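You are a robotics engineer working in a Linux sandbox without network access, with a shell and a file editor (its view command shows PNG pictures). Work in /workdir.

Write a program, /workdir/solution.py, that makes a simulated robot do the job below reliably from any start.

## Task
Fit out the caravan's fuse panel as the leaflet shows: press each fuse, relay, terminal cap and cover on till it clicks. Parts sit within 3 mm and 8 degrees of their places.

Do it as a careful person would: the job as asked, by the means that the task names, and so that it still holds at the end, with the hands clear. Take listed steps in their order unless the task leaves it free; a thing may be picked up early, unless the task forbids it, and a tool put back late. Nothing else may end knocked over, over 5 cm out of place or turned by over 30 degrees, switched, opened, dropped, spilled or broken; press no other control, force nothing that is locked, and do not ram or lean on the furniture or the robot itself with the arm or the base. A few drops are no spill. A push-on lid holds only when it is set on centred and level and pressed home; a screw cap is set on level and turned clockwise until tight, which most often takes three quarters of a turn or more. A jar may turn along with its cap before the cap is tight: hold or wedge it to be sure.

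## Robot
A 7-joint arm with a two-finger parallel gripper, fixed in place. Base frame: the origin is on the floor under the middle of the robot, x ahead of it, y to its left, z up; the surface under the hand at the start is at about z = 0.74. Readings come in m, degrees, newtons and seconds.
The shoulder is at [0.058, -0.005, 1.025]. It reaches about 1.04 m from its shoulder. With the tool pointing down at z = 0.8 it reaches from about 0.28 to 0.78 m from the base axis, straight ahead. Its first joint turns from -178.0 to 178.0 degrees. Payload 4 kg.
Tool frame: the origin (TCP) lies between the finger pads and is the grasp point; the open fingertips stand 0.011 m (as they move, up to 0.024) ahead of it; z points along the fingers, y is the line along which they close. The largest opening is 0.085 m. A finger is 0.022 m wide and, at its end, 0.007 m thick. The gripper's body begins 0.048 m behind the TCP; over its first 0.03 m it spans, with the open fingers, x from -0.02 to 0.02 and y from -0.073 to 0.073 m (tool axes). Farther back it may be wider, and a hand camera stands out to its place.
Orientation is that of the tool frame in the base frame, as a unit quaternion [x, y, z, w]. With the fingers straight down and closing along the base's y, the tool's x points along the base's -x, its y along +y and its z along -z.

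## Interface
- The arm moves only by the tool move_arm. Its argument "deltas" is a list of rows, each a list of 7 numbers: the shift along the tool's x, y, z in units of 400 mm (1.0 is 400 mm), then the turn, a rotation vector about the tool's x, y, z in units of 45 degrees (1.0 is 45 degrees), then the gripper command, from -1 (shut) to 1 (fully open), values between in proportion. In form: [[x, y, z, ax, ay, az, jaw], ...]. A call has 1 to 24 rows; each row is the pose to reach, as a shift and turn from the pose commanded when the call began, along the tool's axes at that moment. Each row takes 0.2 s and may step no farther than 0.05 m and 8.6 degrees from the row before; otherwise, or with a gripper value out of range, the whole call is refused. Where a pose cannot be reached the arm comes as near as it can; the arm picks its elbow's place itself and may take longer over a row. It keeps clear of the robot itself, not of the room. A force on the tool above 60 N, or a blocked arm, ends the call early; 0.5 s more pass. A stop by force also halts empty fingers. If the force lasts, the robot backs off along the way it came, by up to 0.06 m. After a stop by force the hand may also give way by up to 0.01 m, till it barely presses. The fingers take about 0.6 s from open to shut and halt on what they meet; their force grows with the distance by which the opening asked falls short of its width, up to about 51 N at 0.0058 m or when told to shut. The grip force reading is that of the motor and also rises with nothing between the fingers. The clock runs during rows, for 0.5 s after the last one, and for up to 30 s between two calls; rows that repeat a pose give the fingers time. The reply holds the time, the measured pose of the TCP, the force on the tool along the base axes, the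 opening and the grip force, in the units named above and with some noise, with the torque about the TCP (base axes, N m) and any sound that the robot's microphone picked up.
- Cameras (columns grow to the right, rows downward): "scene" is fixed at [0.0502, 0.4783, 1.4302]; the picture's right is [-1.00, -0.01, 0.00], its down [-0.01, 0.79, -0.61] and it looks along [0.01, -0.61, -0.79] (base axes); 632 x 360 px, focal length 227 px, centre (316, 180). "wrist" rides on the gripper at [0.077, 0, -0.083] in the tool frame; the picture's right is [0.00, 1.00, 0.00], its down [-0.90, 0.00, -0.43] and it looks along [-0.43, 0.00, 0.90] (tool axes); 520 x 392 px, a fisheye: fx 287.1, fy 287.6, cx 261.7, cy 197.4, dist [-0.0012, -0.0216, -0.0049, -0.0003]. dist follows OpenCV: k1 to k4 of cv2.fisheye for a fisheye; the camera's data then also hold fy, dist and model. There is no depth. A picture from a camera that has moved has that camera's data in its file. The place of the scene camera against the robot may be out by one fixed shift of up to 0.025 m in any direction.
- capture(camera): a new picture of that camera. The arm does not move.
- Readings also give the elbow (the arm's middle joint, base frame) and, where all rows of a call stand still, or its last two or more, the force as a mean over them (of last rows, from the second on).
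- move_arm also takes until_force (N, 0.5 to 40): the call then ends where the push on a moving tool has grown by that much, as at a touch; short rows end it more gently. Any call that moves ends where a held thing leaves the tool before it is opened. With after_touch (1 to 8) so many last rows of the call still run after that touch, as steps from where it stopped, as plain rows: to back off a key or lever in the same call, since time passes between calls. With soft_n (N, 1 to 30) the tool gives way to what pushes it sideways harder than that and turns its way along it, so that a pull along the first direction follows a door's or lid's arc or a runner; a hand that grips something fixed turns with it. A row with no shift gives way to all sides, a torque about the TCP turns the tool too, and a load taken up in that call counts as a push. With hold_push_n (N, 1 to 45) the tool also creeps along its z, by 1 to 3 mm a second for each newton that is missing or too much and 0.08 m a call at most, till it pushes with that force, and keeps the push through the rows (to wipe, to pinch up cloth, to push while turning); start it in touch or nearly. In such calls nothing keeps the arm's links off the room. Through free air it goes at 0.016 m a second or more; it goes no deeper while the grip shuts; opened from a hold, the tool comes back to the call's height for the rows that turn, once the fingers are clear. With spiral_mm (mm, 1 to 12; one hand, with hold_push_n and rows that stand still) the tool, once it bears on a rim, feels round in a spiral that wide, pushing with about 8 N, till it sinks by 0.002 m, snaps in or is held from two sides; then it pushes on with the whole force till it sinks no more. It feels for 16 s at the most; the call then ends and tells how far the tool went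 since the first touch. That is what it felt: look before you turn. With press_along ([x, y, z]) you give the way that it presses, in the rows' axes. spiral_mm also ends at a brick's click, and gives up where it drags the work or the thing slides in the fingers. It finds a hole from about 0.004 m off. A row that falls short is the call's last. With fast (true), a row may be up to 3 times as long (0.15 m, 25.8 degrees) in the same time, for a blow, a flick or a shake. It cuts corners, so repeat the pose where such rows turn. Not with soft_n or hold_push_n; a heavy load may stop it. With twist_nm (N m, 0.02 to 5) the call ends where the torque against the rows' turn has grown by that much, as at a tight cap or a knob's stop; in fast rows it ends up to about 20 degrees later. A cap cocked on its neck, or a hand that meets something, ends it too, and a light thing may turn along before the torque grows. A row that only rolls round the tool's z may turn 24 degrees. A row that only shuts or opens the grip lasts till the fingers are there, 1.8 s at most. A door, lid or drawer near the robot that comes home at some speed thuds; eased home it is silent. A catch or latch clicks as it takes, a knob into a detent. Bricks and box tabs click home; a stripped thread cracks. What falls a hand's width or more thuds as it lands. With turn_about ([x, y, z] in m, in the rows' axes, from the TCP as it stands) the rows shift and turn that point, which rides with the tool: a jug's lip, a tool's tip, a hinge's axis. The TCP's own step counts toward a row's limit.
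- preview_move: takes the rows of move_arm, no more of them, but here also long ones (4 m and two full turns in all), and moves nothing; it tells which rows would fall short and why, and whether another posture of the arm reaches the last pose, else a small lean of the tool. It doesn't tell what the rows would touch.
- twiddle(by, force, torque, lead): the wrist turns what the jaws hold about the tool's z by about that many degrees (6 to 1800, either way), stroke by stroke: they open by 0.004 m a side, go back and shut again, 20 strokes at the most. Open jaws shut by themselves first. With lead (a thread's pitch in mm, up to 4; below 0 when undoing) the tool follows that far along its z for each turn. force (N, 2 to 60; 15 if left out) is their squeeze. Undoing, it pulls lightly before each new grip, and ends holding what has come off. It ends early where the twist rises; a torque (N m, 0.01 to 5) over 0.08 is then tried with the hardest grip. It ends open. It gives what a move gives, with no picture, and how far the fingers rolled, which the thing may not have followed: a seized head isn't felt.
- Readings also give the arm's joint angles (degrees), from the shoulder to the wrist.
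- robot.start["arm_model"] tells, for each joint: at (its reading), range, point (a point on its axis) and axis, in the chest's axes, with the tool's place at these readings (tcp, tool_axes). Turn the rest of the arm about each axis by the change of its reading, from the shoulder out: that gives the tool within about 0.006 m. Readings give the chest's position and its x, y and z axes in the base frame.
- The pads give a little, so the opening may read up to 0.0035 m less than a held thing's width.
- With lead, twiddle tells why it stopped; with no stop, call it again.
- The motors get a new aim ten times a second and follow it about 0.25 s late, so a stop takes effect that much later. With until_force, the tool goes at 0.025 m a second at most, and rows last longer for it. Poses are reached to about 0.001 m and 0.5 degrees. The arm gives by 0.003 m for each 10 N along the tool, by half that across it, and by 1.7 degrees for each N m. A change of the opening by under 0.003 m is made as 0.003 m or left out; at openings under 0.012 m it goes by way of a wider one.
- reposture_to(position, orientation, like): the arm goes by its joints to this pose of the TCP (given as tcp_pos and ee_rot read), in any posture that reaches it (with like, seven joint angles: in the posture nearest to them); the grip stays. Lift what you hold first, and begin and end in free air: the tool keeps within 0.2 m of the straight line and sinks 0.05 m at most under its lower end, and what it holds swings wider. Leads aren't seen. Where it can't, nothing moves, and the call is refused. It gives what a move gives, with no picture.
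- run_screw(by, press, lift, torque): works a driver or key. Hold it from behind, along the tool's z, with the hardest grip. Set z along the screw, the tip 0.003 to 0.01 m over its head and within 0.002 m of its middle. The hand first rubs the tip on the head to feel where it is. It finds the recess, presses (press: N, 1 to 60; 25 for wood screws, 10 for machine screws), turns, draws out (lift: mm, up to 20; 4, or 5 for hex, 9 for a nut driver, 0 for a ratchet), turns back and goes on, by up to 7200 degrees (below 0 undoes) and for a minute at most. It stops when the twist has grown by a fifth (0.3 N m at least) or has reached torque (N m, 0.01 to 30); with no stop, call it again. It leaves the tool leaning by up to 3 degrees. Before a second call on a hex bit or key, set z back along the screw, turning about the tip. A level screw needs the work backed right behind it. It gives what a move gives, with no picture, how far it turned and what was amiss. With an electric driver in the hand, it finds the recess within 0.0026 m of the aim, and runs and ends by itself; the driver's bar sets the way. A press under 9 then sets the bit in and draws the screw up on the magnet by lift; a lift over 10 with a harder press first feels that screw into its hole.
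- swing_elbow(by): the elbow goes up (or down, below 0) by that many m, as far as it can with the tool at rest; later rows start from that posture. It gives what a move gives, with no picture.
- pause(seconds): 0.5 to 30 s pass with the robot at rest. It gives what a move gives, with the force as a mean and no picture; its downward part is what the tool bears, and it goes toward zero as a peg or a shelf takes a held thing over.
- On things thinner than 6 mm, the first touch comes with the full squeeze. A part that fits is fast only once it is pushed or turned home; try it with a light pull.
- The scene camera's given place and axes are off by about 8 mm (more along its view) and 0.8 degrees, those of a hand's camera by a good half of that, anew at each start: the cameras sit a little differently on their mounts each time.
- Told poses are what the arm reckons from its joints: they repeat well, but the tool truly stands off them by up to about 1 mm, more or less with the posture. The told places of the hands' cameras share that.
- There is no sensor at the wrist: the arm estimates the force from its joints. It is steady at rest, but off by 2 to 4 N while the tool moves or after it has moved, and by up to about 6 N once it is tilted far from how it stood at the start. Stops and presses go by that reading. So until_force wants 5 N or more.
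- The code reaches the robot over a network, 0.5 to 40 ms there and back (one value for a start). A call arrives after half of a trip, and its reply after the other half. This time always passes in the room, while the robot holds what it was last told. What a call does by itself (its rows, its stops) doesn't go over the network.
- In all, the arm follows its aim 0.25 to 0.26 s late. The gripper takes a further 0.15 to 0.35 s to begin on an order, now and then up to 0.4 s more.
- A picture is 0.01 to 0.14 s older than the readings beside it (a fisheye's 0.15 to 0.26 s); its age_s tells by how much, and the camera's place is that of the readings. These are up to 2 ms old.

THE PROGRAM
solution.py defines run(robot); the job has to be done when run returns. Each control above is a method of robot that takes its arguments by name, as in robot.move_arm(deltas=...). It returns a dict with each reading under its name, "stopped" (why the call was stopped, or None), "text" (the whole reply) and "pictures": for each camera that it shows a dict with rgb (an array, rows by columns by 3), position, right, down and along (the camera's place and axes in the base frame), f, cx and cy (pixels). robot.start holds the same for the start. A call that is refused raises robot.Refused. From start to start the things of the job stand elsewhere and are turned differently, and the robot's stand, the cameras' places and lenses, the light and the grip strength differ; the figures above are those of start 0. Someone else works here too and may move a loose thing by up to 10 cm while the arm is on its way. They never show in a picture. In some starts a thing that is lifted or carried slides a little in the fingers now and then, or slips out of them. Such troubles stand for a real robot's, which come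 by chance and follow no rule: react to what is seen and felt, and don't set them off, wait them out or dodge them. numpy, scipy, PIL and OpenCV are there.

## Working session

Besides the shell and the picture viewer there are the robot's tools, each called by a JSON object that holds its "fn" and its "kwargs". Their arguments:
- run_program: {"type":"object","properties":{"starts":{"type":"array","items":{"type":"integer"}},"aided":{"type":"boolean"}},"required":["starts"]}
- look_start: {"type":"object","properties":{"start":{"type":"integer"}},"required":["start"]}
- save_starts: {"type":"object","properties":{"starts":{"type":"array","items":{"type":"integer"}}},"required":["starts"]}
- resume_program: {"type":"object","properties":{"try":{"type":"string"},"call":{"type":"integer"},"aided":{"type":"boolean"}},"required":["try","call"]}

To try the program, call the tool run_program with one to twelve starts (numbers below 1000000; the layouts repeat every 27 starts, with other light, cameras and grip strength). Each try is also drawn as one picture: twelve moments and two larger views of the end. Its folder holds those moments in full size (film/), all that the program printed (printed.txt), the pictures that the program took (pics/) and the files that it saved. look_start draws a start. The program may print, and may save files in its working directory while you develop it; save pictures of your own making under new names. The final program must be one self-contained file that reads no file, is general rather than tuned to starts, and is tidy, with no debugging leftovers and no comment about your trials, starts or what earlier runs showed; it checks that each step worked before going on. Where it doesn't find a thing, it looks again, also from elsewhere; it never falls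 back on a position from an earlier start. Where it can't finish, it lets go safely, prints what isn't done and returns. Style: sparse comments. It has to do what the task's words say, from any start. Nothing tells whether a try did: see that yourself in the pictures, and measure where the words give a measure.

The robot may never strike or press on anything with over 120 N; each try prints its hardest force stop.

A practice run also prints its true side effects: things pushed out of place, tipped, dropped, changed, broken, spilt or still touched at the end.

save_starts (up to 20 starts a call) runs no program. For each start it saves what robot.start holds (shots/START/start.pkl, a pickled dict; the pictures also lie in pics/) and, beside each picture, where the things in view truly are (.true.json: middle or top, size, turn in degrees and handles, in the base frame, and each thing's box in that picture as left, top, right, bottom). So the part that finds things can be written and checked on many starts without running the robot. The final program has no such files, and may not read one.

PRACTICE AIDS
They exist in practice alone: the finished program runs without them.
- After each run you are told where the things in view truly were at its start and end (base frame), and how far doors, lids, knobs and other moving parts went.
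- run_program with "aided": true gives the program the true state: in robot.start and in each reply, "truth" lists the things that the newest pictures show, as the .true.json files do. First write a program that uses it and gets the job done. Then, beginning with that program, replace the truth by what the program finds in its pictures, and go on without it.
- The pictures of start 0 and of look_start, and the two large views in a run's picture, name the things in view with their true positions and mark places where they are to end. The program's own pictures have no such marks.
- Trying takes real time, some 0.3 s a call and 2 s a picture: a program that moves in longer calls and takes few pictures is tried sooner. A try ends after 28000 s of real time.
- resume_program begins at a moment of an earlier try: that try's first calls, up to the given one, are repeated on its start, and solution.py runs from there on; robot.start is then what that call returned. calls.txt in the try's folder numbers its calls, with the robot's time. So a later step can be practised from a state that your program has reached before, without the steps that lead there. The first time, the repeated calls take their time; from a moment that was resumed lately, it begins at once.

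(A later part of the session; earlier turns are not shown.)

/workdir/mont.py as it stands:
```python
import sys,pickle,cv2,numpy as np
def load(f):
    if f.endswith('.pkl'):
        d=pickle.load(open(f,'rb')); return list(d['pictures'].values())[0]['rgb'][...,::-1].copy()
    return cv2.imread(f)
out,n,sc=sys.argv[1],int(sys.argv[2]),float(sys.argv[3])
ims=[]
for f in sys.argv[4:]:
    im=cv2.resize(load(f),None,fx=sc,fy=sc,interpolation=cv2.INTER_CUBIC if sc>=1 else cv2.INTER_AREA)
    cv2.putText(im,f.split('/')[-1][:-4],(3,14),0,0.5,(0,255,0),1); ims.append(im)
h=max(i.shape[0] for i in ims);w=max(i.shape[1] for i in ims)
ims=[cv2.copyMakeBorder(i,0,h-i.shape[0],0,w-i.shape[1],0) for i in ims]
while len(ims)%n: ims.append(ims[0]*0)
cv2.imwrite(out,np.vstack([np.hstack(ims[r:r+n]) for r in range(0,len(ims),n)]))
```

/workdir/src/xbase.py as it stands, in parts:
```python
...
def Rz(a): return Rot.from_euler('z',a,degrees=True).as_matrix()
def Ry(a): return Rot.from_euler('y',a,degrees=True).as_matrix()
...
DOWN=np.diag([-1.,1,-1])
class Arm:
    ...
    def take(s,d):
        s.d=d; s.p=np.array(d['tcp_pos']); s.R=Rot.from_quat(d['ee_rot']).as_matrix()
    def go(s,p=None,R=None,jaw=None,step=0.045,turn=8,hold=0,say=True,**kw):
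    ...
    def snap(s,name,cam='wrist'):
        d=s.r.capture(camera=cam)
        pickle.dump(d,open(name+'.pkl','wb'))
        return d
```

View /workdir/v/a.png

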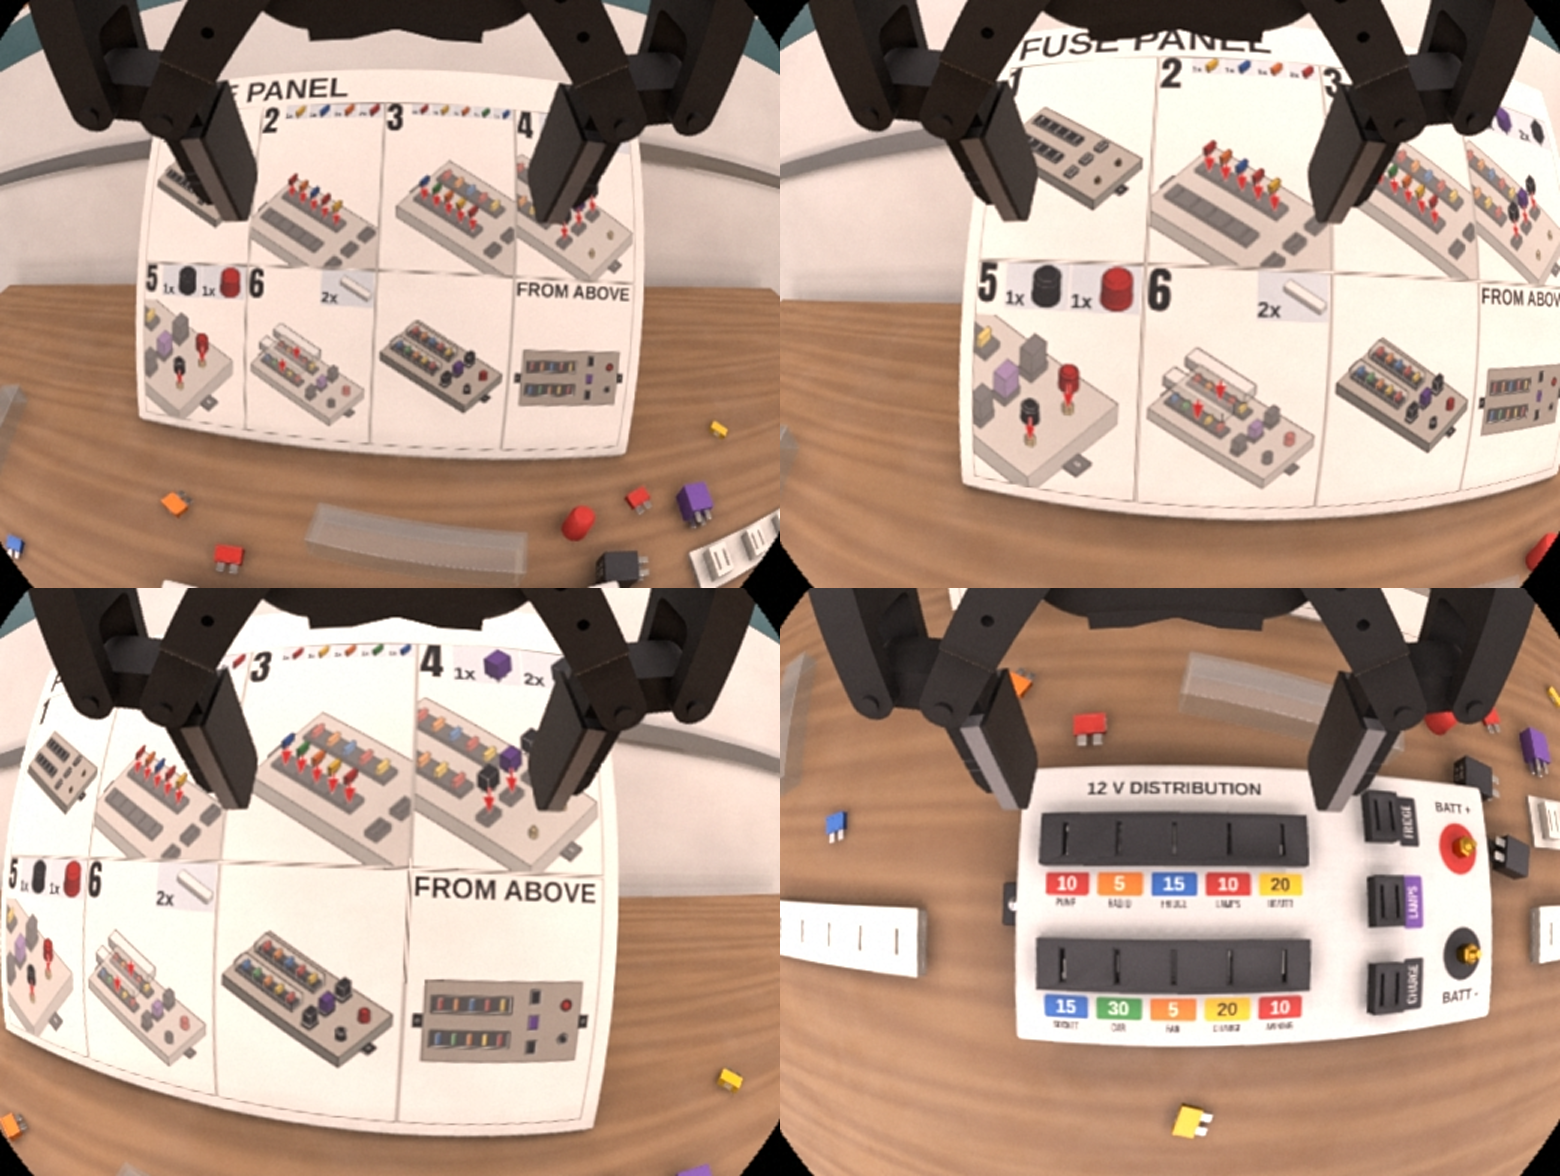

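View /workdir/v/b.png

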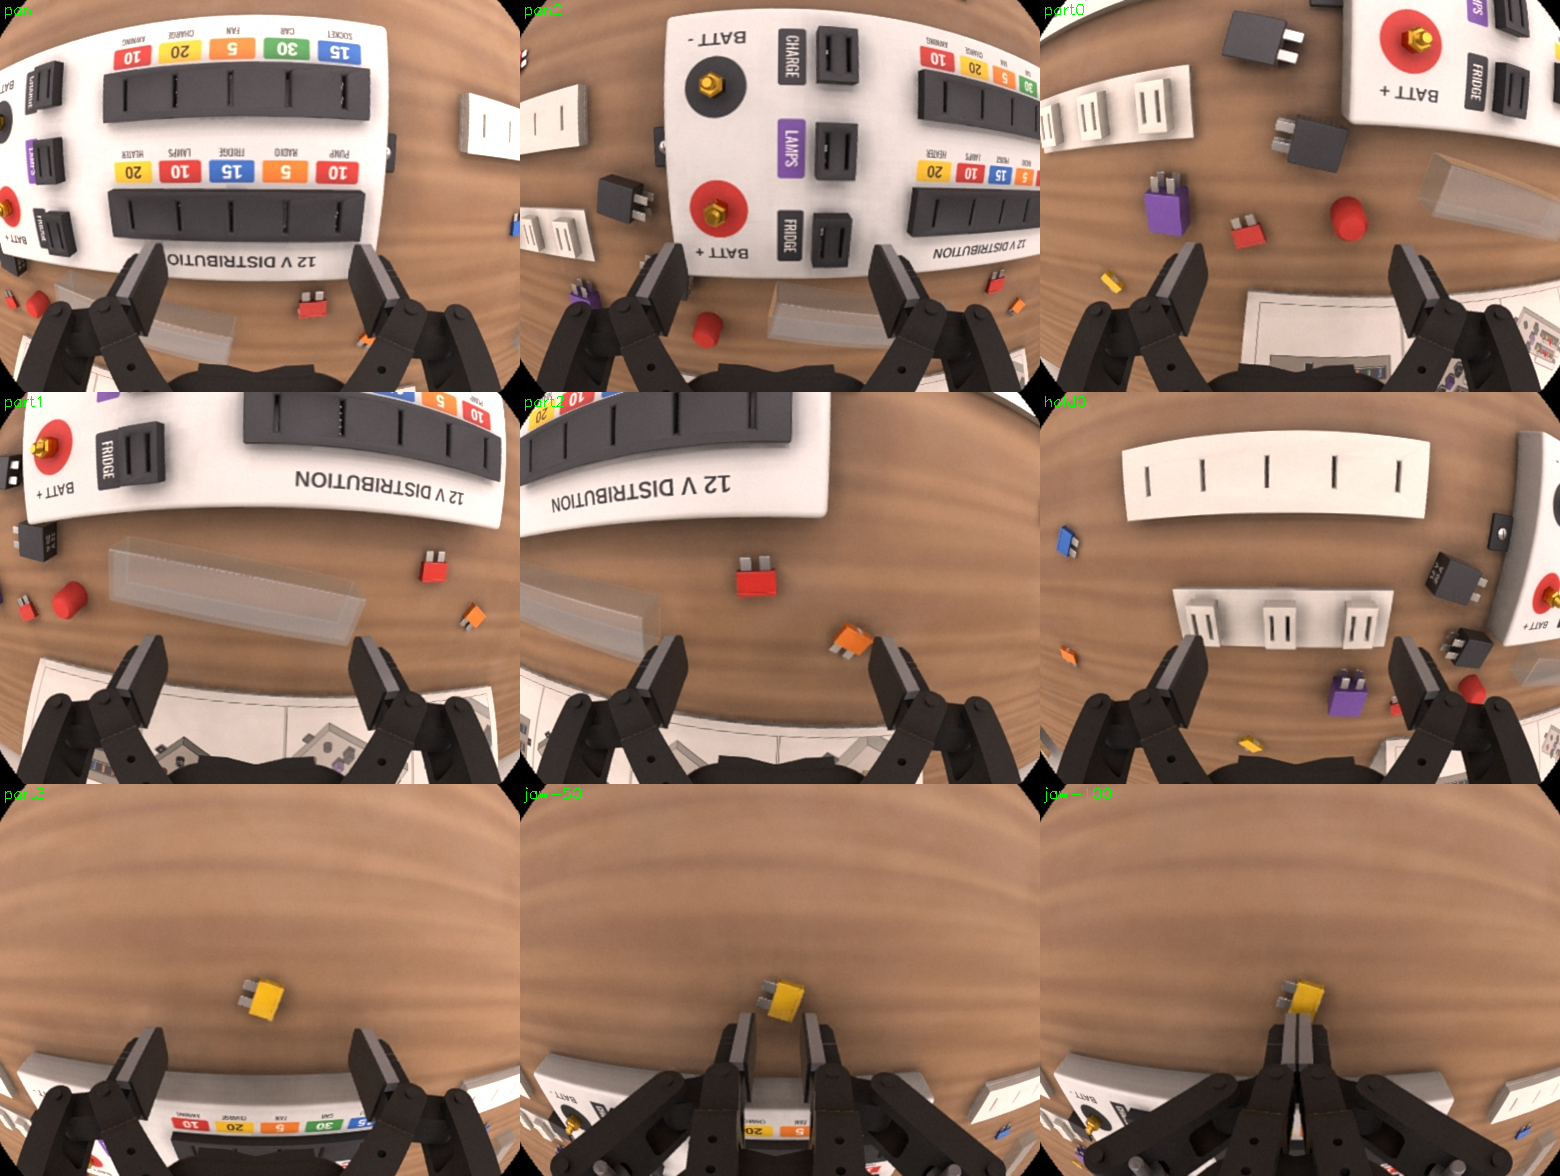

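View /workdir/runs/004_start0/film.png

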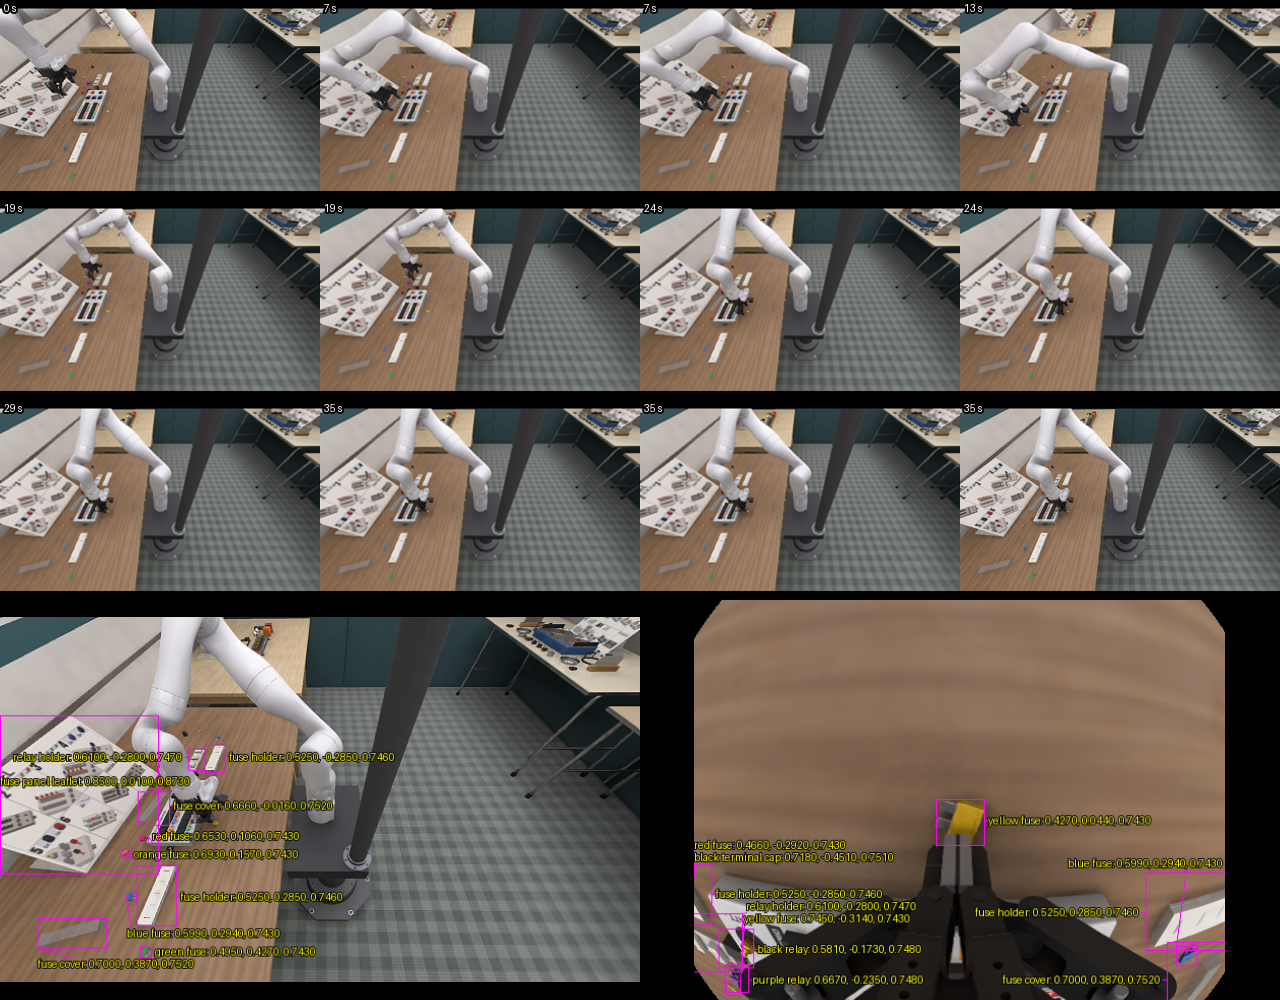

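```bash
cd /workdir; cat runs/004_start0/calls.txt | head -8; python3 -c "
import cv2,glob
print([cv2.imread(f).shape for f in glob.glob('runs/004_start0/film/*')][:2])
import pickle,numpy as np
for i in (0,1,5):
    d=pickle.load(open(f'shots/{i}/start.pkl','rb')); m=d['arm_model']
    from scipy.spatial.transform import Rotation as Rot
    P=np.array(m['point']);A=np.array(m['axis']);tcp=np.array(m['tcp']);T=np.array(m['tool_axes']).T
    for j in range(6,-1,-1):
        R=Rot.from_rotvec(A[j]/np.linalg.norm(A[j])*np.radians(-m['at'][j])).as_matrix()
        P[j+1:]=(P[j+1:]-P[j])@R.T+P[j];A[j+1:]=A[j+1:]@R.T;tcp=R@(tcp-P[j])+P[j];T=R@T
    print(np.round(P,4).tolist(),np.round(A,3).tolist(),np.round(tcp,4),np.round(T,3).tolist())
"
```

```text
1 1.7 s move_arm
2 1.7 s capture
3 3.0 s move_arm
4 3.0 s capture
5 4.6 s move_arm
6 4.6 s capture
7 6.7 s move_arm
8 6.7 s capture
[(400, 640, 3), (400, 640, 3)]
[[0.06, 0.0, -0.1284], [0.06, -0.0054, 0.0], [0.06, -0.0117, 0.2104], [0.06, -0.0053, 0.4207], [0.0599, 0.001, 0.6292], [0.0599, 0.0012, 0.7351], [0.0599, 0.0014, 0.9026]] [[0.0, 0.0, 1.0], [0.0, 1.0, 0.0], [0.0, 0.0, -1.0], [0.0, 1.0, -0.0], [0.0, 0.0, -1.0], [0.0, 1.0, -0.0], [0.0, -0.0, -1.0]] [0.0598 0.0014 1.0446] [[-1.0, -0.0, -0.0], [0.0, -1.0, 0.0], [-0.0, 0.0, 1.0]]
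[[0.06, 0.0, -0.1284], [0.06, -0.0054, 0.0], [0.06, -0.0118, 0.2103], [0.06, -0.0054, 0.4208], [0.06, 0.001, 0.6292], [0.0599, 0.0011, 0.7352], [0.0599, 0.0013, 0.9027]] [[0.0, 0.0, 1.0], [-0.0, 1.0, 0.0], [0.0, 0.0, -1.0], [0.0, 1.0, 0.0], [0.0, 0.0, -1.0], [0.0, 1.0, 0.0], [0.0, 0.0, -1.0]] [0.0599 0.0014 1.0447] [[-1.0, -0.0, -0.0], [0.0, -1.0, -0.0], [-0.0, -0.0, 1.0]]
[[0.06, 0.0, -0.1284], [0.06, -0.0053, 0.0], [0.06, -0.0118, 0.2104], [0.06, -0.0054, 0.4207], [0.06, 0.001, 0.6291], [0.0599, 0.0012, 0.7351], [0.06, 0.0014, 0.9026]] [[0.0, 0.0, 1.0], [0.0, 1.0, 0.0], [-0.0, -0.0, -1.0], [0.0, 1.0, 0.0], [0.0, 0.0, -1.0], [0.0, 1.0, 0.0], [0.0, 0.0, -1.0]] [0.06   0.0014 1.0446] [[-1.0, -0.0, -0.0], [0.0, -1.0, -0.0], [0.0, -0.0, 1.0]]
```

```bash
cd /workdir; cat > src/xkin.py <<'E'
class Kin:
    def __init__(s,start):
        m=start['arm_model']; P=np.array(m['point'])+start['chest position'];A=np.array(m['axis']);tcp=np.array(m['tcp'])+start['chest position'];T=np.array(m['tool_axes']).T
        for j in range(6,-1,-1):
            R=Rot.from_rotvec(A[j]/np.linalg.norm(A[j])*np.radians(-m['at'][j])).as_matrix()
            P[j+1:]=(P[j+1:]-P[j])@R.T+P[j];A[j+1:]=A[j+1:]@R.T;tcp=R@(tcp-P[j])+P[j];T=R@T
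        s.P,s.A,s.tcp,s.T=P,np.round(A),tcp,np.round(T); s.lim=np.array(m['range'])
    def fk(s,q):
        R=np.eye(3);t=np.zeros(3);P=[];A=[]
        for j in range(7):
            P.append(R@s.P[j]+t);A.append(R@s.A[j])
            r=Rot.from_rotvec(s.A[j]*np.radians(q[j])).as_matrix()
            t=t+R@(s.P[j]-r@s.P[j]);R=R@r
        return R@s.tcp+t,R@s.T,np.array(P),np.array(A)
    def ik(s,p,R,q3=0):
        best=None
        az=np.degrees(np.arctan2(p[1],p[0]-0.06))
        for q5 in (0,80,-80):
          for q6 in (60,-60):
            for q7 in (0,120,-120):
                q=np.array([az,45,q3,80,q5,q6,q7],float)
                for it in range(40):
                    a,B,P,A=s.fk(q)
                    e=np.r_[p-a,Rot.from_matrix(R@B.T).as_rotvec()*0.3]
                    if np.linalg.norm(e)<1e-5: break
                    J=np.vstack([np.cross(A,a-P).T,A.T*0.3]);J[:,2]=0
                    dq=np.degrees(J.T@np.linalg.solve(J@J.T+1e-4*np.eye(6),e))
                    q+=dq*min(1,25/np.abs(dq).max())
                q=(q+180)%360-180
                if np.linalg.norm(e)<1e-4 and (q>s.lim[:,0]).all() and (q<s.lim[:,1]).all():
                    c=abs(q[4])+abs(q[6])
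                    if best is None or c<best[0]: best=(c,q)
        return None if best is None else best[1]
def repost(a,K,p,R,q3=0):
    q=K.ik(np.array(p),R,q3); t=time.time(); t0=a.d['time_s']; q0=a.d['joint angles']
    d=a.r.reposture_to(position=[float(x) for x in p],orientation=[float(x) for x in Rot.from_matrix(R).as_quat()],like=None if q is None else [float(x) for x in q])
    a.take(d); a.cp=np.array(p,float); a.cR=R
    print('repost',np.round(q),d['joint angles'],'maxdq',np.abs(np.array(q0)-d['joint angles']).max().round(),'dt',round(d['time_s']-t0,1),round(time.time()-t,1),np.round((a.p-p)*1e3,1),d['stopped'])
    return d
E
cat src/xbase.py src/xkin.py > solution.py; cat >> solution.py <<'E'
CAMP=np.array([0.077,0,-0.083]); CAMD=np.array([-0.43,0,0.9026])
def run(robot):
    a=Arm(robot); K=Kin(robot.start)
    def view(name,target,yaw,tilt,dist):
        R=Rz(yaw)@DOWN@Ry(tilt); p=np.array(target)-R@(CAMP+CAMD*dist)
        repost(a,K,p,R); time.sleep(0.4); a.snap(name)
    repost(a,K,[0.5,0,1.0],Rz(-90)@DOWN)
    C=[0.545,0.015,0.765]
    view('m0',C,-90,0,0.28)
    view('m1',C,-45,10,0.22)
    view('m2',C,-135,10,0.22)
    view('m3',C,180,10,0.25)
    view('m4',C,135,0,0.25)
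    view('m5',C,90,10,0.22)
    view('m6',C,40,0,0.22)
    view('m7',[0.545,0.06,0.765],90,20,0.15)
    view('m8',[0.545,-0.06,0.765],90,20,0.16)
    view('m9',[0.545,-0.06,0.765],180,15,0.16)
    view('m10',[0.545,0.06,0.765],180,15,0.15)
    view('m11',[0.545,0.06,0.765],-90,15,0.15)
    view('m12',[0.545,-0.06,0.765],-90,-20,0.16)
    view('r0',[0.6,-0.17,0.75],-90,0,0.16)
    view('r1',[0.6,-0.17,0.75],-90,-25,0.14)
    view('r2',[0.64,-0.2,0.75],-40,-25,0.14)
    view('r3',[0.62,-0.17,0.75],90,-25,0.14)
    view('c0',[0.666,-0.016,0.75],90,0,0.18)
    view('c1',[0.666,-0.016,0.75],20,-15,0.18)
    repost(a,K,[0.44,0.044,0.85],Rz(180)@DOWN)
    view('f0',[0.427,0.044,0.743],180,15,0.14)
    view('f1',[0.427,0.044,0.743],90,-15,0.125)
    view('f2',[0.427,0.044,0.743],-90,-15,0.125)
    repost(a,K,[0.42,-0.1,0.80],Rz(180)@DOWN)
    for j in (-1,-0.55,-0.3,0,1):
        a.go([0.42,-0.1,0.775 if j<1 else 0.765],jaw=j,hold=3)
        d=a.go([0.42,-0.1,0.74],until_force=5); print('touch',j,d['tcp_pos'],d['wrist_force'],d['grip_width'])
        d=robot.pause(seconds=0.5); print('  rest',d['tcp_pos'],d['wrist_force'])
        a.go(a.cp+[0,0,0.01])
    a.go([0.42,-0.1,0.85],jaw=-1)
    for x,y in ((0.545,-0.035),(0.577,0.06)):
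        a.go([x,y,0.85]); a.go([x,y,0.805])
        d=a.go([x,y,0.76],until_force=5); print('touch',x,y,d['tcp_pos'],d['wrist_force'])
        a.go([x,y,0.85])
    repost(a,K,[0.4,0.1,1.0],Rz(180)@DOWN)
    a.go(jaw=-0.3,hold=3)
    repost(a,K,[0.2,0.33,1.08],Rz(180)@DOWN); a.snap('h0','scene')
    repost(a,K,[0.2,0.33,1.08],Rz(90)@DOWN); a.snap('h1','scene')
    repost(a,K,[0.2,0.33,1.08],Rz(-90)@DOWN); a.snap('h2','scene')
E
```

```text
(no output)
```

{"fn": "run_program", "kwargs": {"starts": [0]}}

```text
start 0: the program ran to its end; ended at 160 s after 84 calls; force stops 0; side effects: none; picture: runs/005_start0/film.png
truly, at the start (base frame, m): red fuse middle [0.688, -0.188, 0.743], turned -164.0 degrees; orange fuse middle [0.693, 0.157, 0.743], turned -31.0 degrees; blue fuse middle [0.599, 0.294, 0.743], turned -170.0 degrees; red fuse middle [0.653, 0.106, 0.743], turned -177.0 degrees; yellow fuse middle [0.745, -0.314, 0.743], turned -52.0 degrees; blue fuse middle [0.557, -0.43, 0.743], turned 55.0 degrees; green fuse middle [0.495, 0.427, 0.743], turned 151.0 degrees; orange fuse middle [0.661, -0.479, 0.743], turned -16.0 degrees; yellow fuse middle [0.427, 0.044, 0.743], turned -107.0 degrees; red fuse middle [0.466, -0.292, 0.743], turned 98.0 degrees; black relay middle [0.581, -0.173, 0.748], turned 75.0 degrees; purple relay middle [0.667, -0.235, 0.748], turned 174.0 degrees; black relay middle [0.632, -0.152, 0.748], turned -103.0 degrees; red terminal cap middle [0.676, -0.128, 0.751], turned 165.0 degrees; black terminal cap middle [0.718, -0.451, 0.751], turned 107.0 degrees; fuse cover middle [0.666, -0.016, 0.752], turned 78.0 degrees
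truly, at the end (base frame, m): red fuse middle [0.688, -0.188, 0.743], turned -164.0 degrees; orange fuse middle [0.693, 0.157, 0.743], turned -31.0 degrees; blue fuse middle [0.599, 0.294, 0.743], turned -170.0 degrees; red fuse middle [0.653, 0.106, 0.743], turned -177.0 degrees; green fuse middle [0.495, 0.427, 0.743], turned 151.0 degrees; yellow fuse middle [0.427, 0.044, 0.743], turned -107.0 degrees; black relay middle [0.632, -0.152, 0.748], turned -103.0 degrees; red terminal cap middle [0.676, -0.128, 0.751], turned 165.0 degrees; fuse cover middle [0.666, -0.016, 0.752], turned 78.0 degrees; fuse cover middle [0.7, 0.387, 0.752], turned 16.0 degrees
0, 0.0], [0.0, 1.0, 0.0], [0.0, 0.0, 1.0]]
stopped in row 1: the force on the tool changed by as much as was asked; the commanded pose now lies on the row's line, as far along as the tool got
touch 0.545 -0.035 [0.544, -0.034, 0.7958] [-1.4, 0.0, 1.7]
go [ 0.545 -0.035  0.85 ] err mm [-0.1 -0.3  0.2] [0.   0.11 0.  ] F [-0.4, 0.7, 0.8] w 0.0 37.6 t 134.1 None [] 0.61 [-4.3, 36.1, -0.1, 94.6, 0.1, 49.3, 4.1] []
go [0.577 0.06  0.85 ] err mm [-0.1 -0.2  0.6] [-0.11  0.    0.  ] F [0.0, 1.5, 0.5] w 0.0 38.0 t 135.2 None [] 0.75 [6.8, 39.8, 0.3, 87.0, 0.0, 53.4, -6.6] []
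go [0.577 0.06  0.805] err mm [ 0.1 -0.5  0.9] [ 0.11 -0.   -0.  ] F [-0.3, 0.4, 1.6] w 0.0 37.5 t 135.9 None [] 0.48 [6.6, 43.6, 0.2, 89.2, -0.2, 47.3, -6.4] []
go [0.577 0.06  0.76 ] err mm [-0.2 -0.8 39.6] [ 0.11 -0.   -0.  ] F [-0.7, 0.2, 2.4] w 0.0 37.8 t 137.1 stopped in row 1: the force on the tool changed by as much as was asked; the commanded pose now lies on the row's line, as far along as the tool got [] 0.75 [6.6, 44.2, 0.2, 89.5, -0.2, 46.4, -6.4] []
time_s: 137.1
tcp_pos: [0.5768, 0.0592, 0.7996]
ee_rot: [1.0, -0.001, -0.001, 0.0]
wrist_force: [-0.7, 0.2, 2.4]
ft_torque: [-0.06, 0.09, 0.1]
grip_width: 0.0
grip_force: 37.8
joint angles: [6.6, 44.2, 0.2, 89.5, -0.2, 46.4, -6.4]
elbow: [0.352, 0.028, 1.326]
joints allow a turn about the tool's z of: [210.0, -230.0]
chest position: [-0.0, -0.0, 1.0248]
chest axes: [[1.0, 0.0, 0.0], [0.0, 1.0, 0.0], [0.0, 0.0, 1.0]]
stopped in row 1: the force on the tool changed by as much as was asked; the commanded pose now lies on the row's line, as far along as the tool got
touch 0.577 0.06 [0.5768, 0.0592, 0.7996] [-0.7, 0.2, 2.4]
go [0.577 0.06  0.85 ] err mm [-0.4  0.6  0.3] [0.   0.11 0.  ] F [-0.4, 0.7, 0.6] w 0.0 38.2 t 138.0 None [] 0.85 [6.7, 39.7, 0.2, 87.2, -0.1, 53.2, -6.5] []
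repost [ 16.   9.   0. 105.   0.  65. -16.] [14.7, 9.4, -1.8, 105.0, 0.4, 65.6, -16.7] maxdq 30.0 dt 2.1 1.5 [0.1 0.5 0.4] None
go [0.4 0.1 1. ] err mm [0.2 0.4 0.4] [0.   0.   0.11] F [-0.6, 0.0, 0.5] w 0.0301 0.1 t 142.0 None [] 1.1 [14.7, 9.4, -1.9, 105.0, 0.4, 65.6, -16.7] []
repost [ 67.   7.   0.  93.  -0.  80. -67.] [62.6, 6.8, -5.0, 92.9, 0.6, 80.3, -67.6] maxdq 51.0 dt 3.3 1.9 [-0.5  0.3  0.3] None
repost [  67.    7.    0.   93.    0.   80. -157.] [67.3, 6.4, 0.4, 93.3, 0.1, 80.0, -156.7] maxdq 89.0 dt 5.2 3.0 [-0.4 -0.1  0.2] None
repost [67.  7.  0. 93.  0. 80. 23.] [61.8, 6.7, -5.8, 93.1, 0.8, 80.0, 22.1] maxdq 179.0 dt 9.8 5.1 [ 0.2 -0.3 -0.1] None
```

```bash
cd /workdir; R=runs/005_start0; grep -E "^(repost|touch|  rest)" $R/printed.txt | cut -c1-170; python3 mont.py v/a.png 3 1 $R/m{0,3,7,8,9,12}.pkl $R/r{0,1,3}.pkl;  python3 mont.py v/b.png 3 1 $R/h{0,1,2}.pkl $R/c{0,1}.pkl $R/f1.pkl
```

```text
repost [-0. 20.  0. 90.  0. 69. 90.] [-0.4, 20.2, -0.2, 90.3, -0.2, 69.4, 90.4] maxdq 59.0 dt 3.7 2.3 [0.2 0.2 0.1] None
repost [ 7. 30.  0. 88.  0. 62. 83.] [7.3, 29.9, 1.0, 87.7, -0.6, 62.4, 83.9] maxdq 10.0 dt 1.2 0.7 [-0.1  0.4 -0.6] None
repost [ -3.  38.   0.  84.  -7.  65. 141.] [-4.3, 38.2, -2.1, 84.3, -6.2, 64.9, 140.3] maxdq 56.0 dt 4.0 1.9 [ 0.2 -0.4  0. ] None
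repost [ -3.  29.   0. 101. -11.  43.  56.] [-2.7, 29.5, 1.1, 101.0, -11.6, 43.6, 56.7] maxdq 84.0 dt 5.4 2.8 [ 0.  -0.4 -0.1] None
repost [  2.  26.   0. 101.   0.  43.  -2.] [2.2, 25.9, 0.8, 100.7, -0.4, 43.4, -1.4] maxdq 58.0 dt 4.0 2.1 [-0.3 -0.1  0.1] None
repost [ -1.  34.   0.  86.  -0.  60. -44.] [-0.6, 33.7, 0.5, 86.3, -0.4, 59.9, -43.8] maxdq 42.0 dt 3.3 1.6 [-0.2  0.2  0.3] None
repost [   8.   34.    0.   92.   12.   56. -105.] [8.9, 34.1, 0.9, 92.2, 11.6, 55.5, -104.7] maxdq 61.0 dt 4.2 2.0 [0.  0.3 0.7] None
repost [   0.   32.    0.   96.    0.   52. -140.] [0.9, 31.9, 0.7, 95.6, -0.2, 52.4, -140.4] maxdq 36.0 dt 3.0 1.3 [ 0.5  0.3 -0.2] None
repost [  22.   45.    0.   89.   23.   55. -126.] [21.8, 45.1, -0.1, 89.4, 22.8, 55.2, -126.5] maxdq 23.0 dt 2.3 1.0 [ 0.1  0.3 -0.3] None
repost [   9.   41.    0.   96.   27.   49. -117.] [10.0, 41.0, 2.5, 96.2, 24.5, 48.3, -115.4] maxdq 12.0 dt 1.7 1.0 [-0.2 -0.5  0.7] None
repost [ -9.  31.   0. 116.  -8.  18.  16.] [-10.2, 30.9, -1.1, 116.5, -6.7, 17.9, 15.4] maxdq 131.0 dt 7.8 3.9 [-0.5  0.3 -0. ] None
repost [  9.  32.   0. 117.   8.  16. -16.] [9.8, 32.1, 1.1, 117.2, 6.7, 16.1, -15.0] maxdq 30.0 dt 2.8 1.2 [-0.5 -0.1 -0.6] None
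repost [ -6.  41.   0.  97. -21.  46. 111.] [-5.7, 40.8, -0.3, 96.7, -20.7, 45.9, 110.2] maxdq 125.0 dt 7.4 3.2 [ 0.5 -0.2  0.5] None
repost [ 7. 40.  0. 96. 27. 49. 65.] [7.2, 40.4, 0.7, 96.4, 26.4, 48.6, 64.7] maxdq 47.0 dt 3.6 1.5 [ 0.2 -0.1 -0.4] None
repost [-18.  48.   0.  78.   0.  54. 108.] [-19.2, 48.4, -1.9, 77.5, 2.1, 54.2, 106.6] maxdq 42.0 dt 3.3 1.3 [-0.1  0.  -0.3] None
repost [-4. 49.  0. 86. 34. 49. 70.] [-3.9, 49.3, 0.0, 85.8, 34.5, 48.6, 69.7] maxdq 37.0 dt 3.0 1.3 [ 0.   0.3 -0.1] None
repost [-14.  45.   0.  97.  35.  19. 122.] [-14.2, 44.7, -1.0, 97.0, 37.5, 19.3, 119.9] maxdq 50.0 dt 3.7 1.5 [-0.3  0.1  0.4] None
repost [-29.  60.   0.  60. -23.  74. -52.] [-27.9, 59.9, 1.6, 60.4, -24.2, 73.7, -51.4] maxdq 171.0 dt 9.8 4.9 [ 0.2  0.3 -0.2] None
repost [ -2.  51.   0.  67.   0.  62. -88.] [-1.0, 51.4, 1.2, 66.6, -0.8, 61.9, -87.9] maxdq 37.0 dt 3.0 1.3 [ 0.4  0.3 -0.4] None
repost [  -6.   42.    0.   90.  -11.   35. -145.] [-5.0, 42.0, 1.2, 90.4, -12.9, 34.8, -144.5] maxdq 57.0 dt 4.0 1.9 [0.3 0.3 0.3] None
repost [  6.  26.   0. 115.  -0.  39.  -6.] [6.3, 25.9, 0.0, 115.0, 0.0, 39.0, -6.3] maxdq 138.0 dt 8.1 3.7 [ 0.1 -0.3 -0.2] None
repost [  9.  30.   0. 140. -25.  -6.  16.] [8.9, 29.9, -0.1, 140.1, -24.0, -5.1, 15.3] maxdq 44.0 dt 3.0 1.6 [-0.  -0.1 -0. ] None
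repost [ -4.  36.   0. 121. -34.  28. -56.] [-3.0, 35.7, 0.6, 121.7, -34.5, 27.6, -55.2] maxdq 70.0 dt 4.7 2.1 [ 0.1  0.5 -0.4] None
repost [ 16.  37.   0. 119.  28.  32.  49.] [15.6, 36.6, -1.0, 118.7, 28.8, 32.1, 47.9] maxdq 103.0 dt 6.4 3.3 [ 0.1  0.3 -0.1] None
repost [-16.  31.   0. 119.   0.  29.  16.] [-16.1, 31.5, -0.3, 119.1, -0.1, 29.5, 15.8] maxdq 32.0 dt 2.8 1.4 [ 0.1 -0.2  0.4] None
touch -1 [0.4196, -0.1002, 0.7641] [-0.2, 0.2, 2.3] 0.0
  rest [0.4196, -0.1002, 0.7641] [0.1, 0.2, 1.8]
touch -0.55 [0.4205, -0.1003, 0.7643] [0.1, 0.2, 0.9] 0.0189
  rest [0.4205, -0.1003, 0.7643] [0.2, 0.2, 0.4]
touch -0.3 [0.4203, -0.0999, 0.7638] [0.1, 1.2, 2.5] 0.0301
  rest [0.4203, -0.0999, 0.7639] [0.4, 1.0, 1.9]
touch 0 [0.4198, -0.1001, 0.7622] [1.2, 1.1, 1.0] 0.0429
  rest [0.4197, -0.1001, 0.7622] [1.4, 1.0, 0.5]
touch 1 [0.4204, -0.0997, 0.751] [-0.9, 0.7, 2.3] 0.0851
  rest [0.4204, -0.0997, 0.751] [-0.6, 0.8, 1.9]
touch 0.545 -0.035 [0.544, -0.034, 0.7958] [-1.4, 0.0, 1.7]
touch 0.577 0.06 [0.5768, 0.0592, 0.7996] [-0.7, 0.2, 2.4]
repost [ 16.   9.   0. 105.   0.  65. -16.] [14.7, 9.4, -1.8, 105.0, 0.4, 65.6, -16.7] maxdq 30.0 dt 2.1 1.5 [0.1 0.5 0.4] None
repost [ 67.   7.   0.  93.  -0.  80. -67.] [62.6, 6.8, -5.0, 92.9, 0.6, 80.3, -67.6] maxdq 51.0 dt 3.3 1.9 [-0.5  0.3  0.3] None
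repost [  67.    7.    0.   93.    0.   80. -157.] [67.3, 6.4, 0.4, 93.3, 0.1, 80.0, -156.7] maxdq 89.0 dt 5.2 3.0 [-0.4 -0.1  0.2] None
repost [67.  7.  0. 93.  0. 80. 23.] [61.8, 6.7, -5.8, 93.1, 0.8, 80.0, 22.1] maxdq 179.0 dt 9.8 5.1 [ 0.2 -0.3 -0.1] None
```

View /workdir/v/a.png

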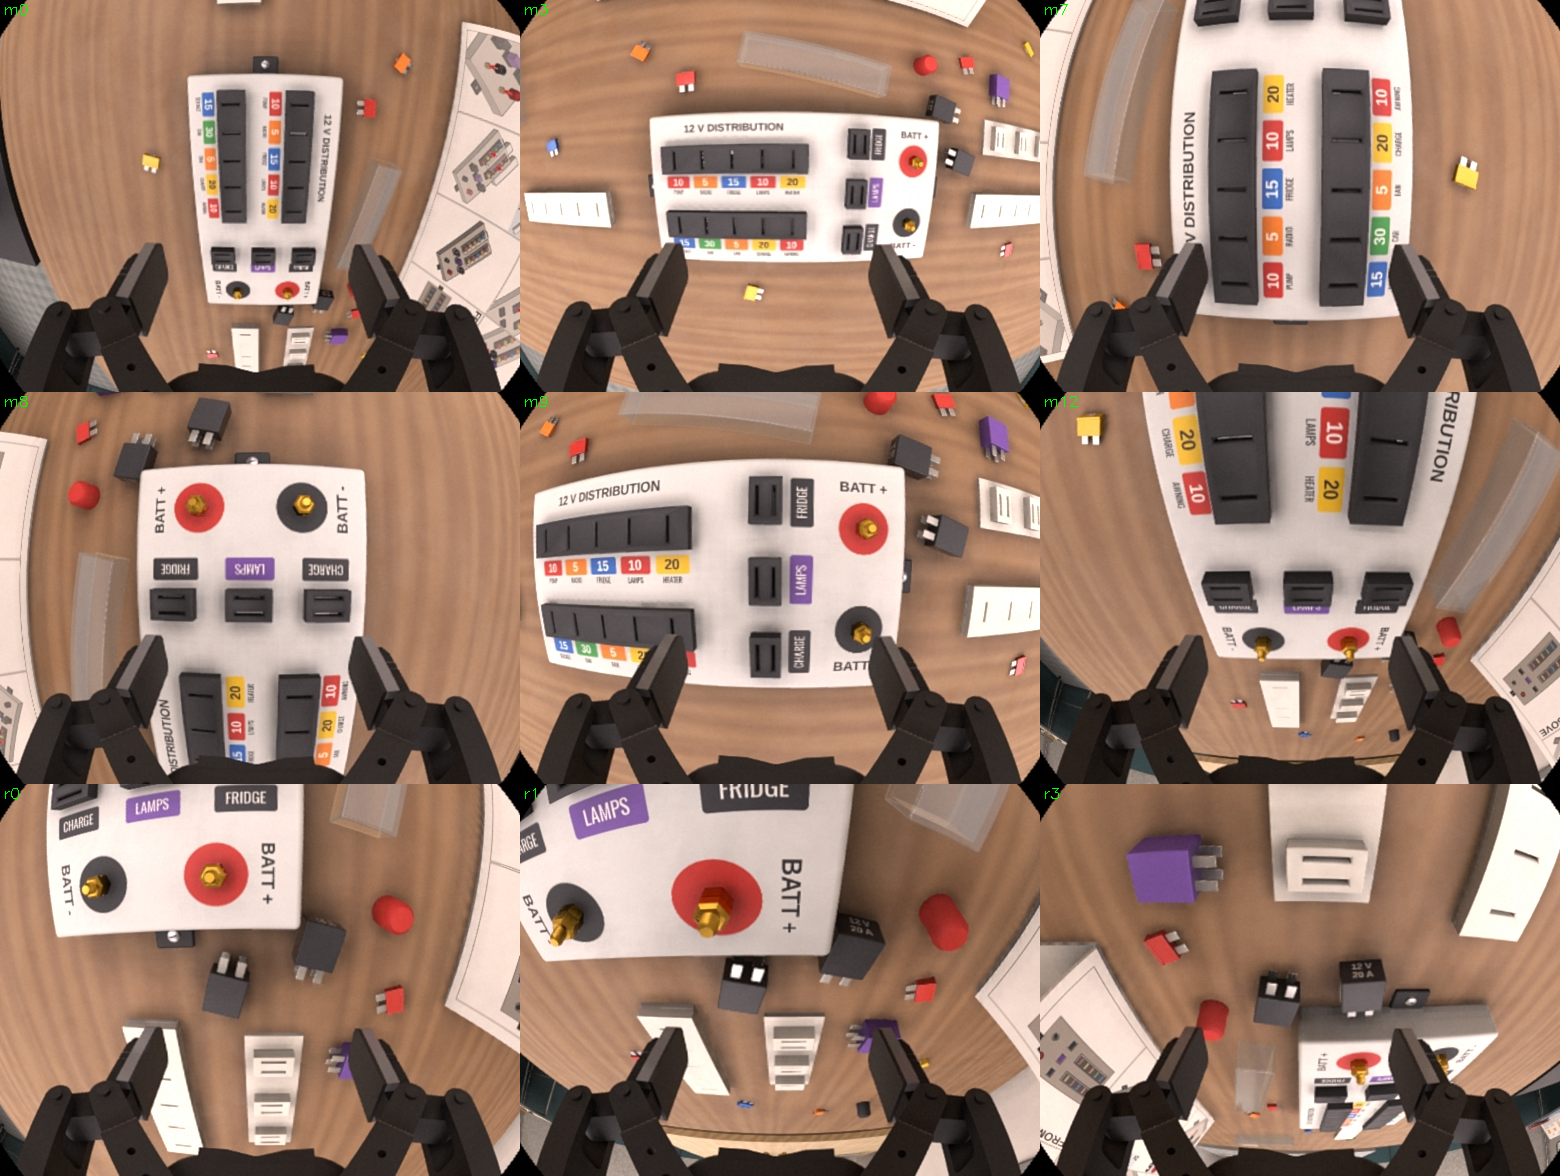

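View /workdir/v/b.png

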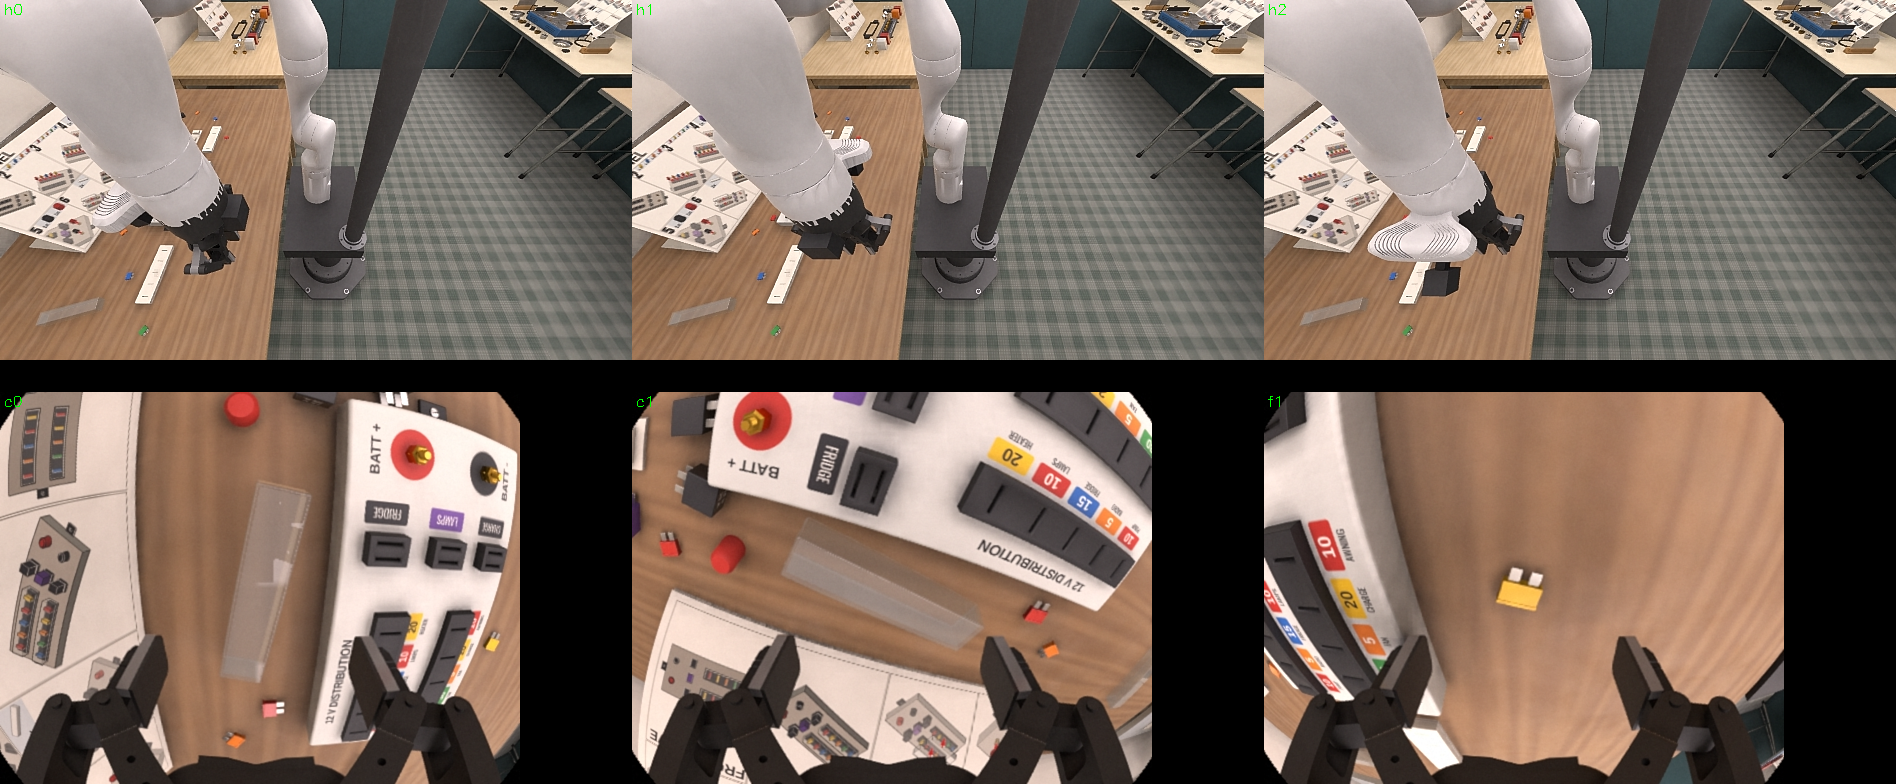

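```bash
cd /workdir; cat > dev0.py <<'E'
import numpy as np,cv2,pickle
from scipy.spatial.transform import Rotation as Rot
from scipy.optimize import least_squares
def ld(f):
    d=pickle.load(open(f,'rb')); return list(d['pictures'].values())[0]
def pose(pic,c=np.zeros(6)):
    R=np.array([pic['right'],pic['down'],pic['along']]).T; R=Rot.from_matrix(R).as_matrix()
    return np.array(pic['position'])+R@c[:3],R@Rot.from_rotvec(c[3:6]).as_matrix()
def proj(pic,X,c=np.zeros(6),dp=0):
    p,R=pose(pic,c); Y=(X-p-dp)@R
    if 'dist' not in pic: return Y[...,:2]/Y[...,2:]*pic['f']+[pic['cx'],pic['cy']]
    r=np.hypot(Y[...,0],Y[...,1])+1e-12; th=np.arctan2(r,Y[...,2]); k=pic['dist']; t2=th*th
    td=th*(1+t2*(k[0]+t2*(k[1]+t2*(k[2]+t2*k[3]))))
    return np.stack([Y[...,0]/r*td*pic['f']+pic['cx'],Y[...,1]/r*td*pic['fy']+pic['cy']],-1)
def ortho(pic,o,ex,ey,w,h,c=np.zeros(6),dp=0):
    j,i=np.meshgrid(np.arange(w),np.arange(h)); X=o+j[...,None]*ex+i[...,None]*ey
    uv=proj(pic,X,c,dp).astype(np.float32)
    return cv2.remap(pic['rgb'],uv[...,0],uv[...,1],cv2.INTER_CUBIC),uv
E
cat > ba.py <<'E'
from dev0 import *
names=[f'm{i}' for i in range(12)]+['r0','c0','c1']
P=[ld(f'runs/005_start0/{n}.pkl') for n in names]
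s=0.0003; o=np.array([0.66,0.18,0.766]); ex=np.array([0,-s,0]); ey=np.array([-s,0,0])
c=np.zeros(6); h=0.766
sift=cv2.SIFT_create(contrastThreshold=0.02)
o[2]=h
O=[ortho(p,o,ex,ey,1100,700,c) for p in P]
ref=3
kp=[sift.detectAndCompute(cv2.cvtColor(a[0],cv2.COLOR_RGB2GRAY),None) for a in O]
obs=[]
for i in range(len(P)):
  for j in range(i):
    m=cv2.BFMatcher().knnMatch(kp[i][1],kp[j][1],2)
    for a,b in m:
        if a.distance<0.6*b.distance:
            x=np.array(kp[i][0][a.queryIdx].pt);y=np.array(kp[j][0][a.trainIdx].pt)
            if np.linalg.norm(x-y)<50 and kp[i][0][a.queryIdx].size<14:
                f=lambda k,x:np.array([cv2.getRectSubPix(O[k][1][...,q].copy(),(1,1),tuple(x))[0,0] for q in (0,1)])
                obs.append((i,j,*f(i,x),*f(j,y)))
obs=np.array(obs);print(len(obs))
np.save('obs.npy',obs)
E
python3 ba.py; cat > ba2.py <<'E'
from dev0 import *
names=[f'm{i}' for i in range(12)]+['r0','c0','c1']
P=[ld(f'runs/005_start0/{n}.pkl') for n in names]
obs=np.load('obs.npy'); I=obs[:,0].astype(int);J=obs[:,1].astype(int)
def ray(uv,pic,fs=1):
    x=(uv-[pic['cx'],pic['cy']])/[pic['f'],pic['fy']]/fs; td=np.linalg.norm(x,axis=1); th=td.copy();k=pic['dist']
    for _ in range(8): t2=th*th; th=td/(1+t2*(k[0]+t2*(k[1]+t2*(k[2]+t2*k[3]))))
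    return np.c_[x/td[:,None]*np.sin(th)[:,None],np.cos(th)]
def res(x,free,full=False):
    c=x[:6];h=x[6];fs=1+x[7]*free[1];dp=x[8:].reshape(-1,6)*free[0]
    ps=[pose(p,c) for p in P]; C=np.array([a for a,b in ps])+dp[:,:3];R=Rot.from_rotvec(dp[:,3:]).as_matrix()@np.array([b for a,b in ps])
    def hit(K,uv):
        d=np.einsum('nij,nj->ni',R[K],ray(uv,P[0],fs)); return C[K]+d*((h-C[K][:,2])/d[:,2])[:,None]
    e=(hit(I,obs[:,2:4])-hit(J,obs[:,4:6]))[:,:2]*1e3
    if full: return e
    n=np.linalg.norm(e,axis=1,keepdims=True)+1e-9
    return np.r_[(e/n*np.sqrt(np.log1p((n/0.3)**2))).ravel(),(x[8:].reshape(-1,6)*[2e3,2e3,2e3,1e3,1e3,1e3]).ravel(),x[7]]
x=np.zeros(8+6*len(P));x[6]=0.766
for free in ((0,0),(1,0),(1,1)):
    x=least_squares(res,x,args=(free,),x_scale=1e-3,max_nfev=30).x
    e=np.linalg.norm(res(x,free,True),axis=1)
    print(free,np.round(x[:3]*1e3,2),np.round(np.degrees(x[3:6]),3),x[6:8],np.percentile(e,[25,50,75]))
    if free==(1,0): print(np.round(x[8:].reshape(-1,6)*[1e3,1e3,1e3,57.3,57.3,57.3],2)); np.save('cal0.npy',x)
E
python3 ba2.py
```

```text
4658
(0, 0) [ 0.99  1.23 -7.48] [ 0.208  0.303 -0.315] [0.76931808 0.        ] [0.21555829 0.35671097 0.57137427]
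(1, 0) [ 1.23  1.52 -7.37] [ 0.232  0.26  -0.307] [ 7.70096176e-01 -3.55631633e-18] [0.10348014 0.18185644 0.30530419]
[[ 0.5  -0.45  0.16 -0.05 -0.04  0.03]
 [ 0.1  -0.12 -0.1   0.01  0.    0.01]
 [-0.05 -0.17 -0.15  0.02 -0.   -0.01]
 [-0.12 -0.25 -0.31  0.06 -0.01 -0.  ]
 [-0.19  0.25 -0.42  0.    0.06  0.01]
 [ 0.15  0.19 -0.07 -0.05  0.03  0.03]
 [ 0.12 -0.11  0.   -0.03  0.01 -0.03]
 [ 0.34 -0.17  0.33 -0.01  0.01  0.01]
 [ 0.01 -0.25  0.07 -0.01 -0.01  0.  ]
 [ 0.12  0.35 -0.05  0.04 -0.01  0.01]
 [ 0.18 -0.25 -0.16  0.    0.05  0.  ]
 [-0.13 -0.1   0.37  0.02  0.01 -0.01]
 [-0.37  0.76  0.28  0.04  0.01 -0.01]
 [-0.31  0.29  0.04  0.01  0.05  0.02]
 [-0.35  0.04  0.02  0.01 -0.05 -0.04]]
(1, 1) [ 1.24  1.52 -7.55] [ 0.228  0.257 -0.282] [0.77016287 0.00127007] [0.10194323 0.18114835 0.30393505]
```

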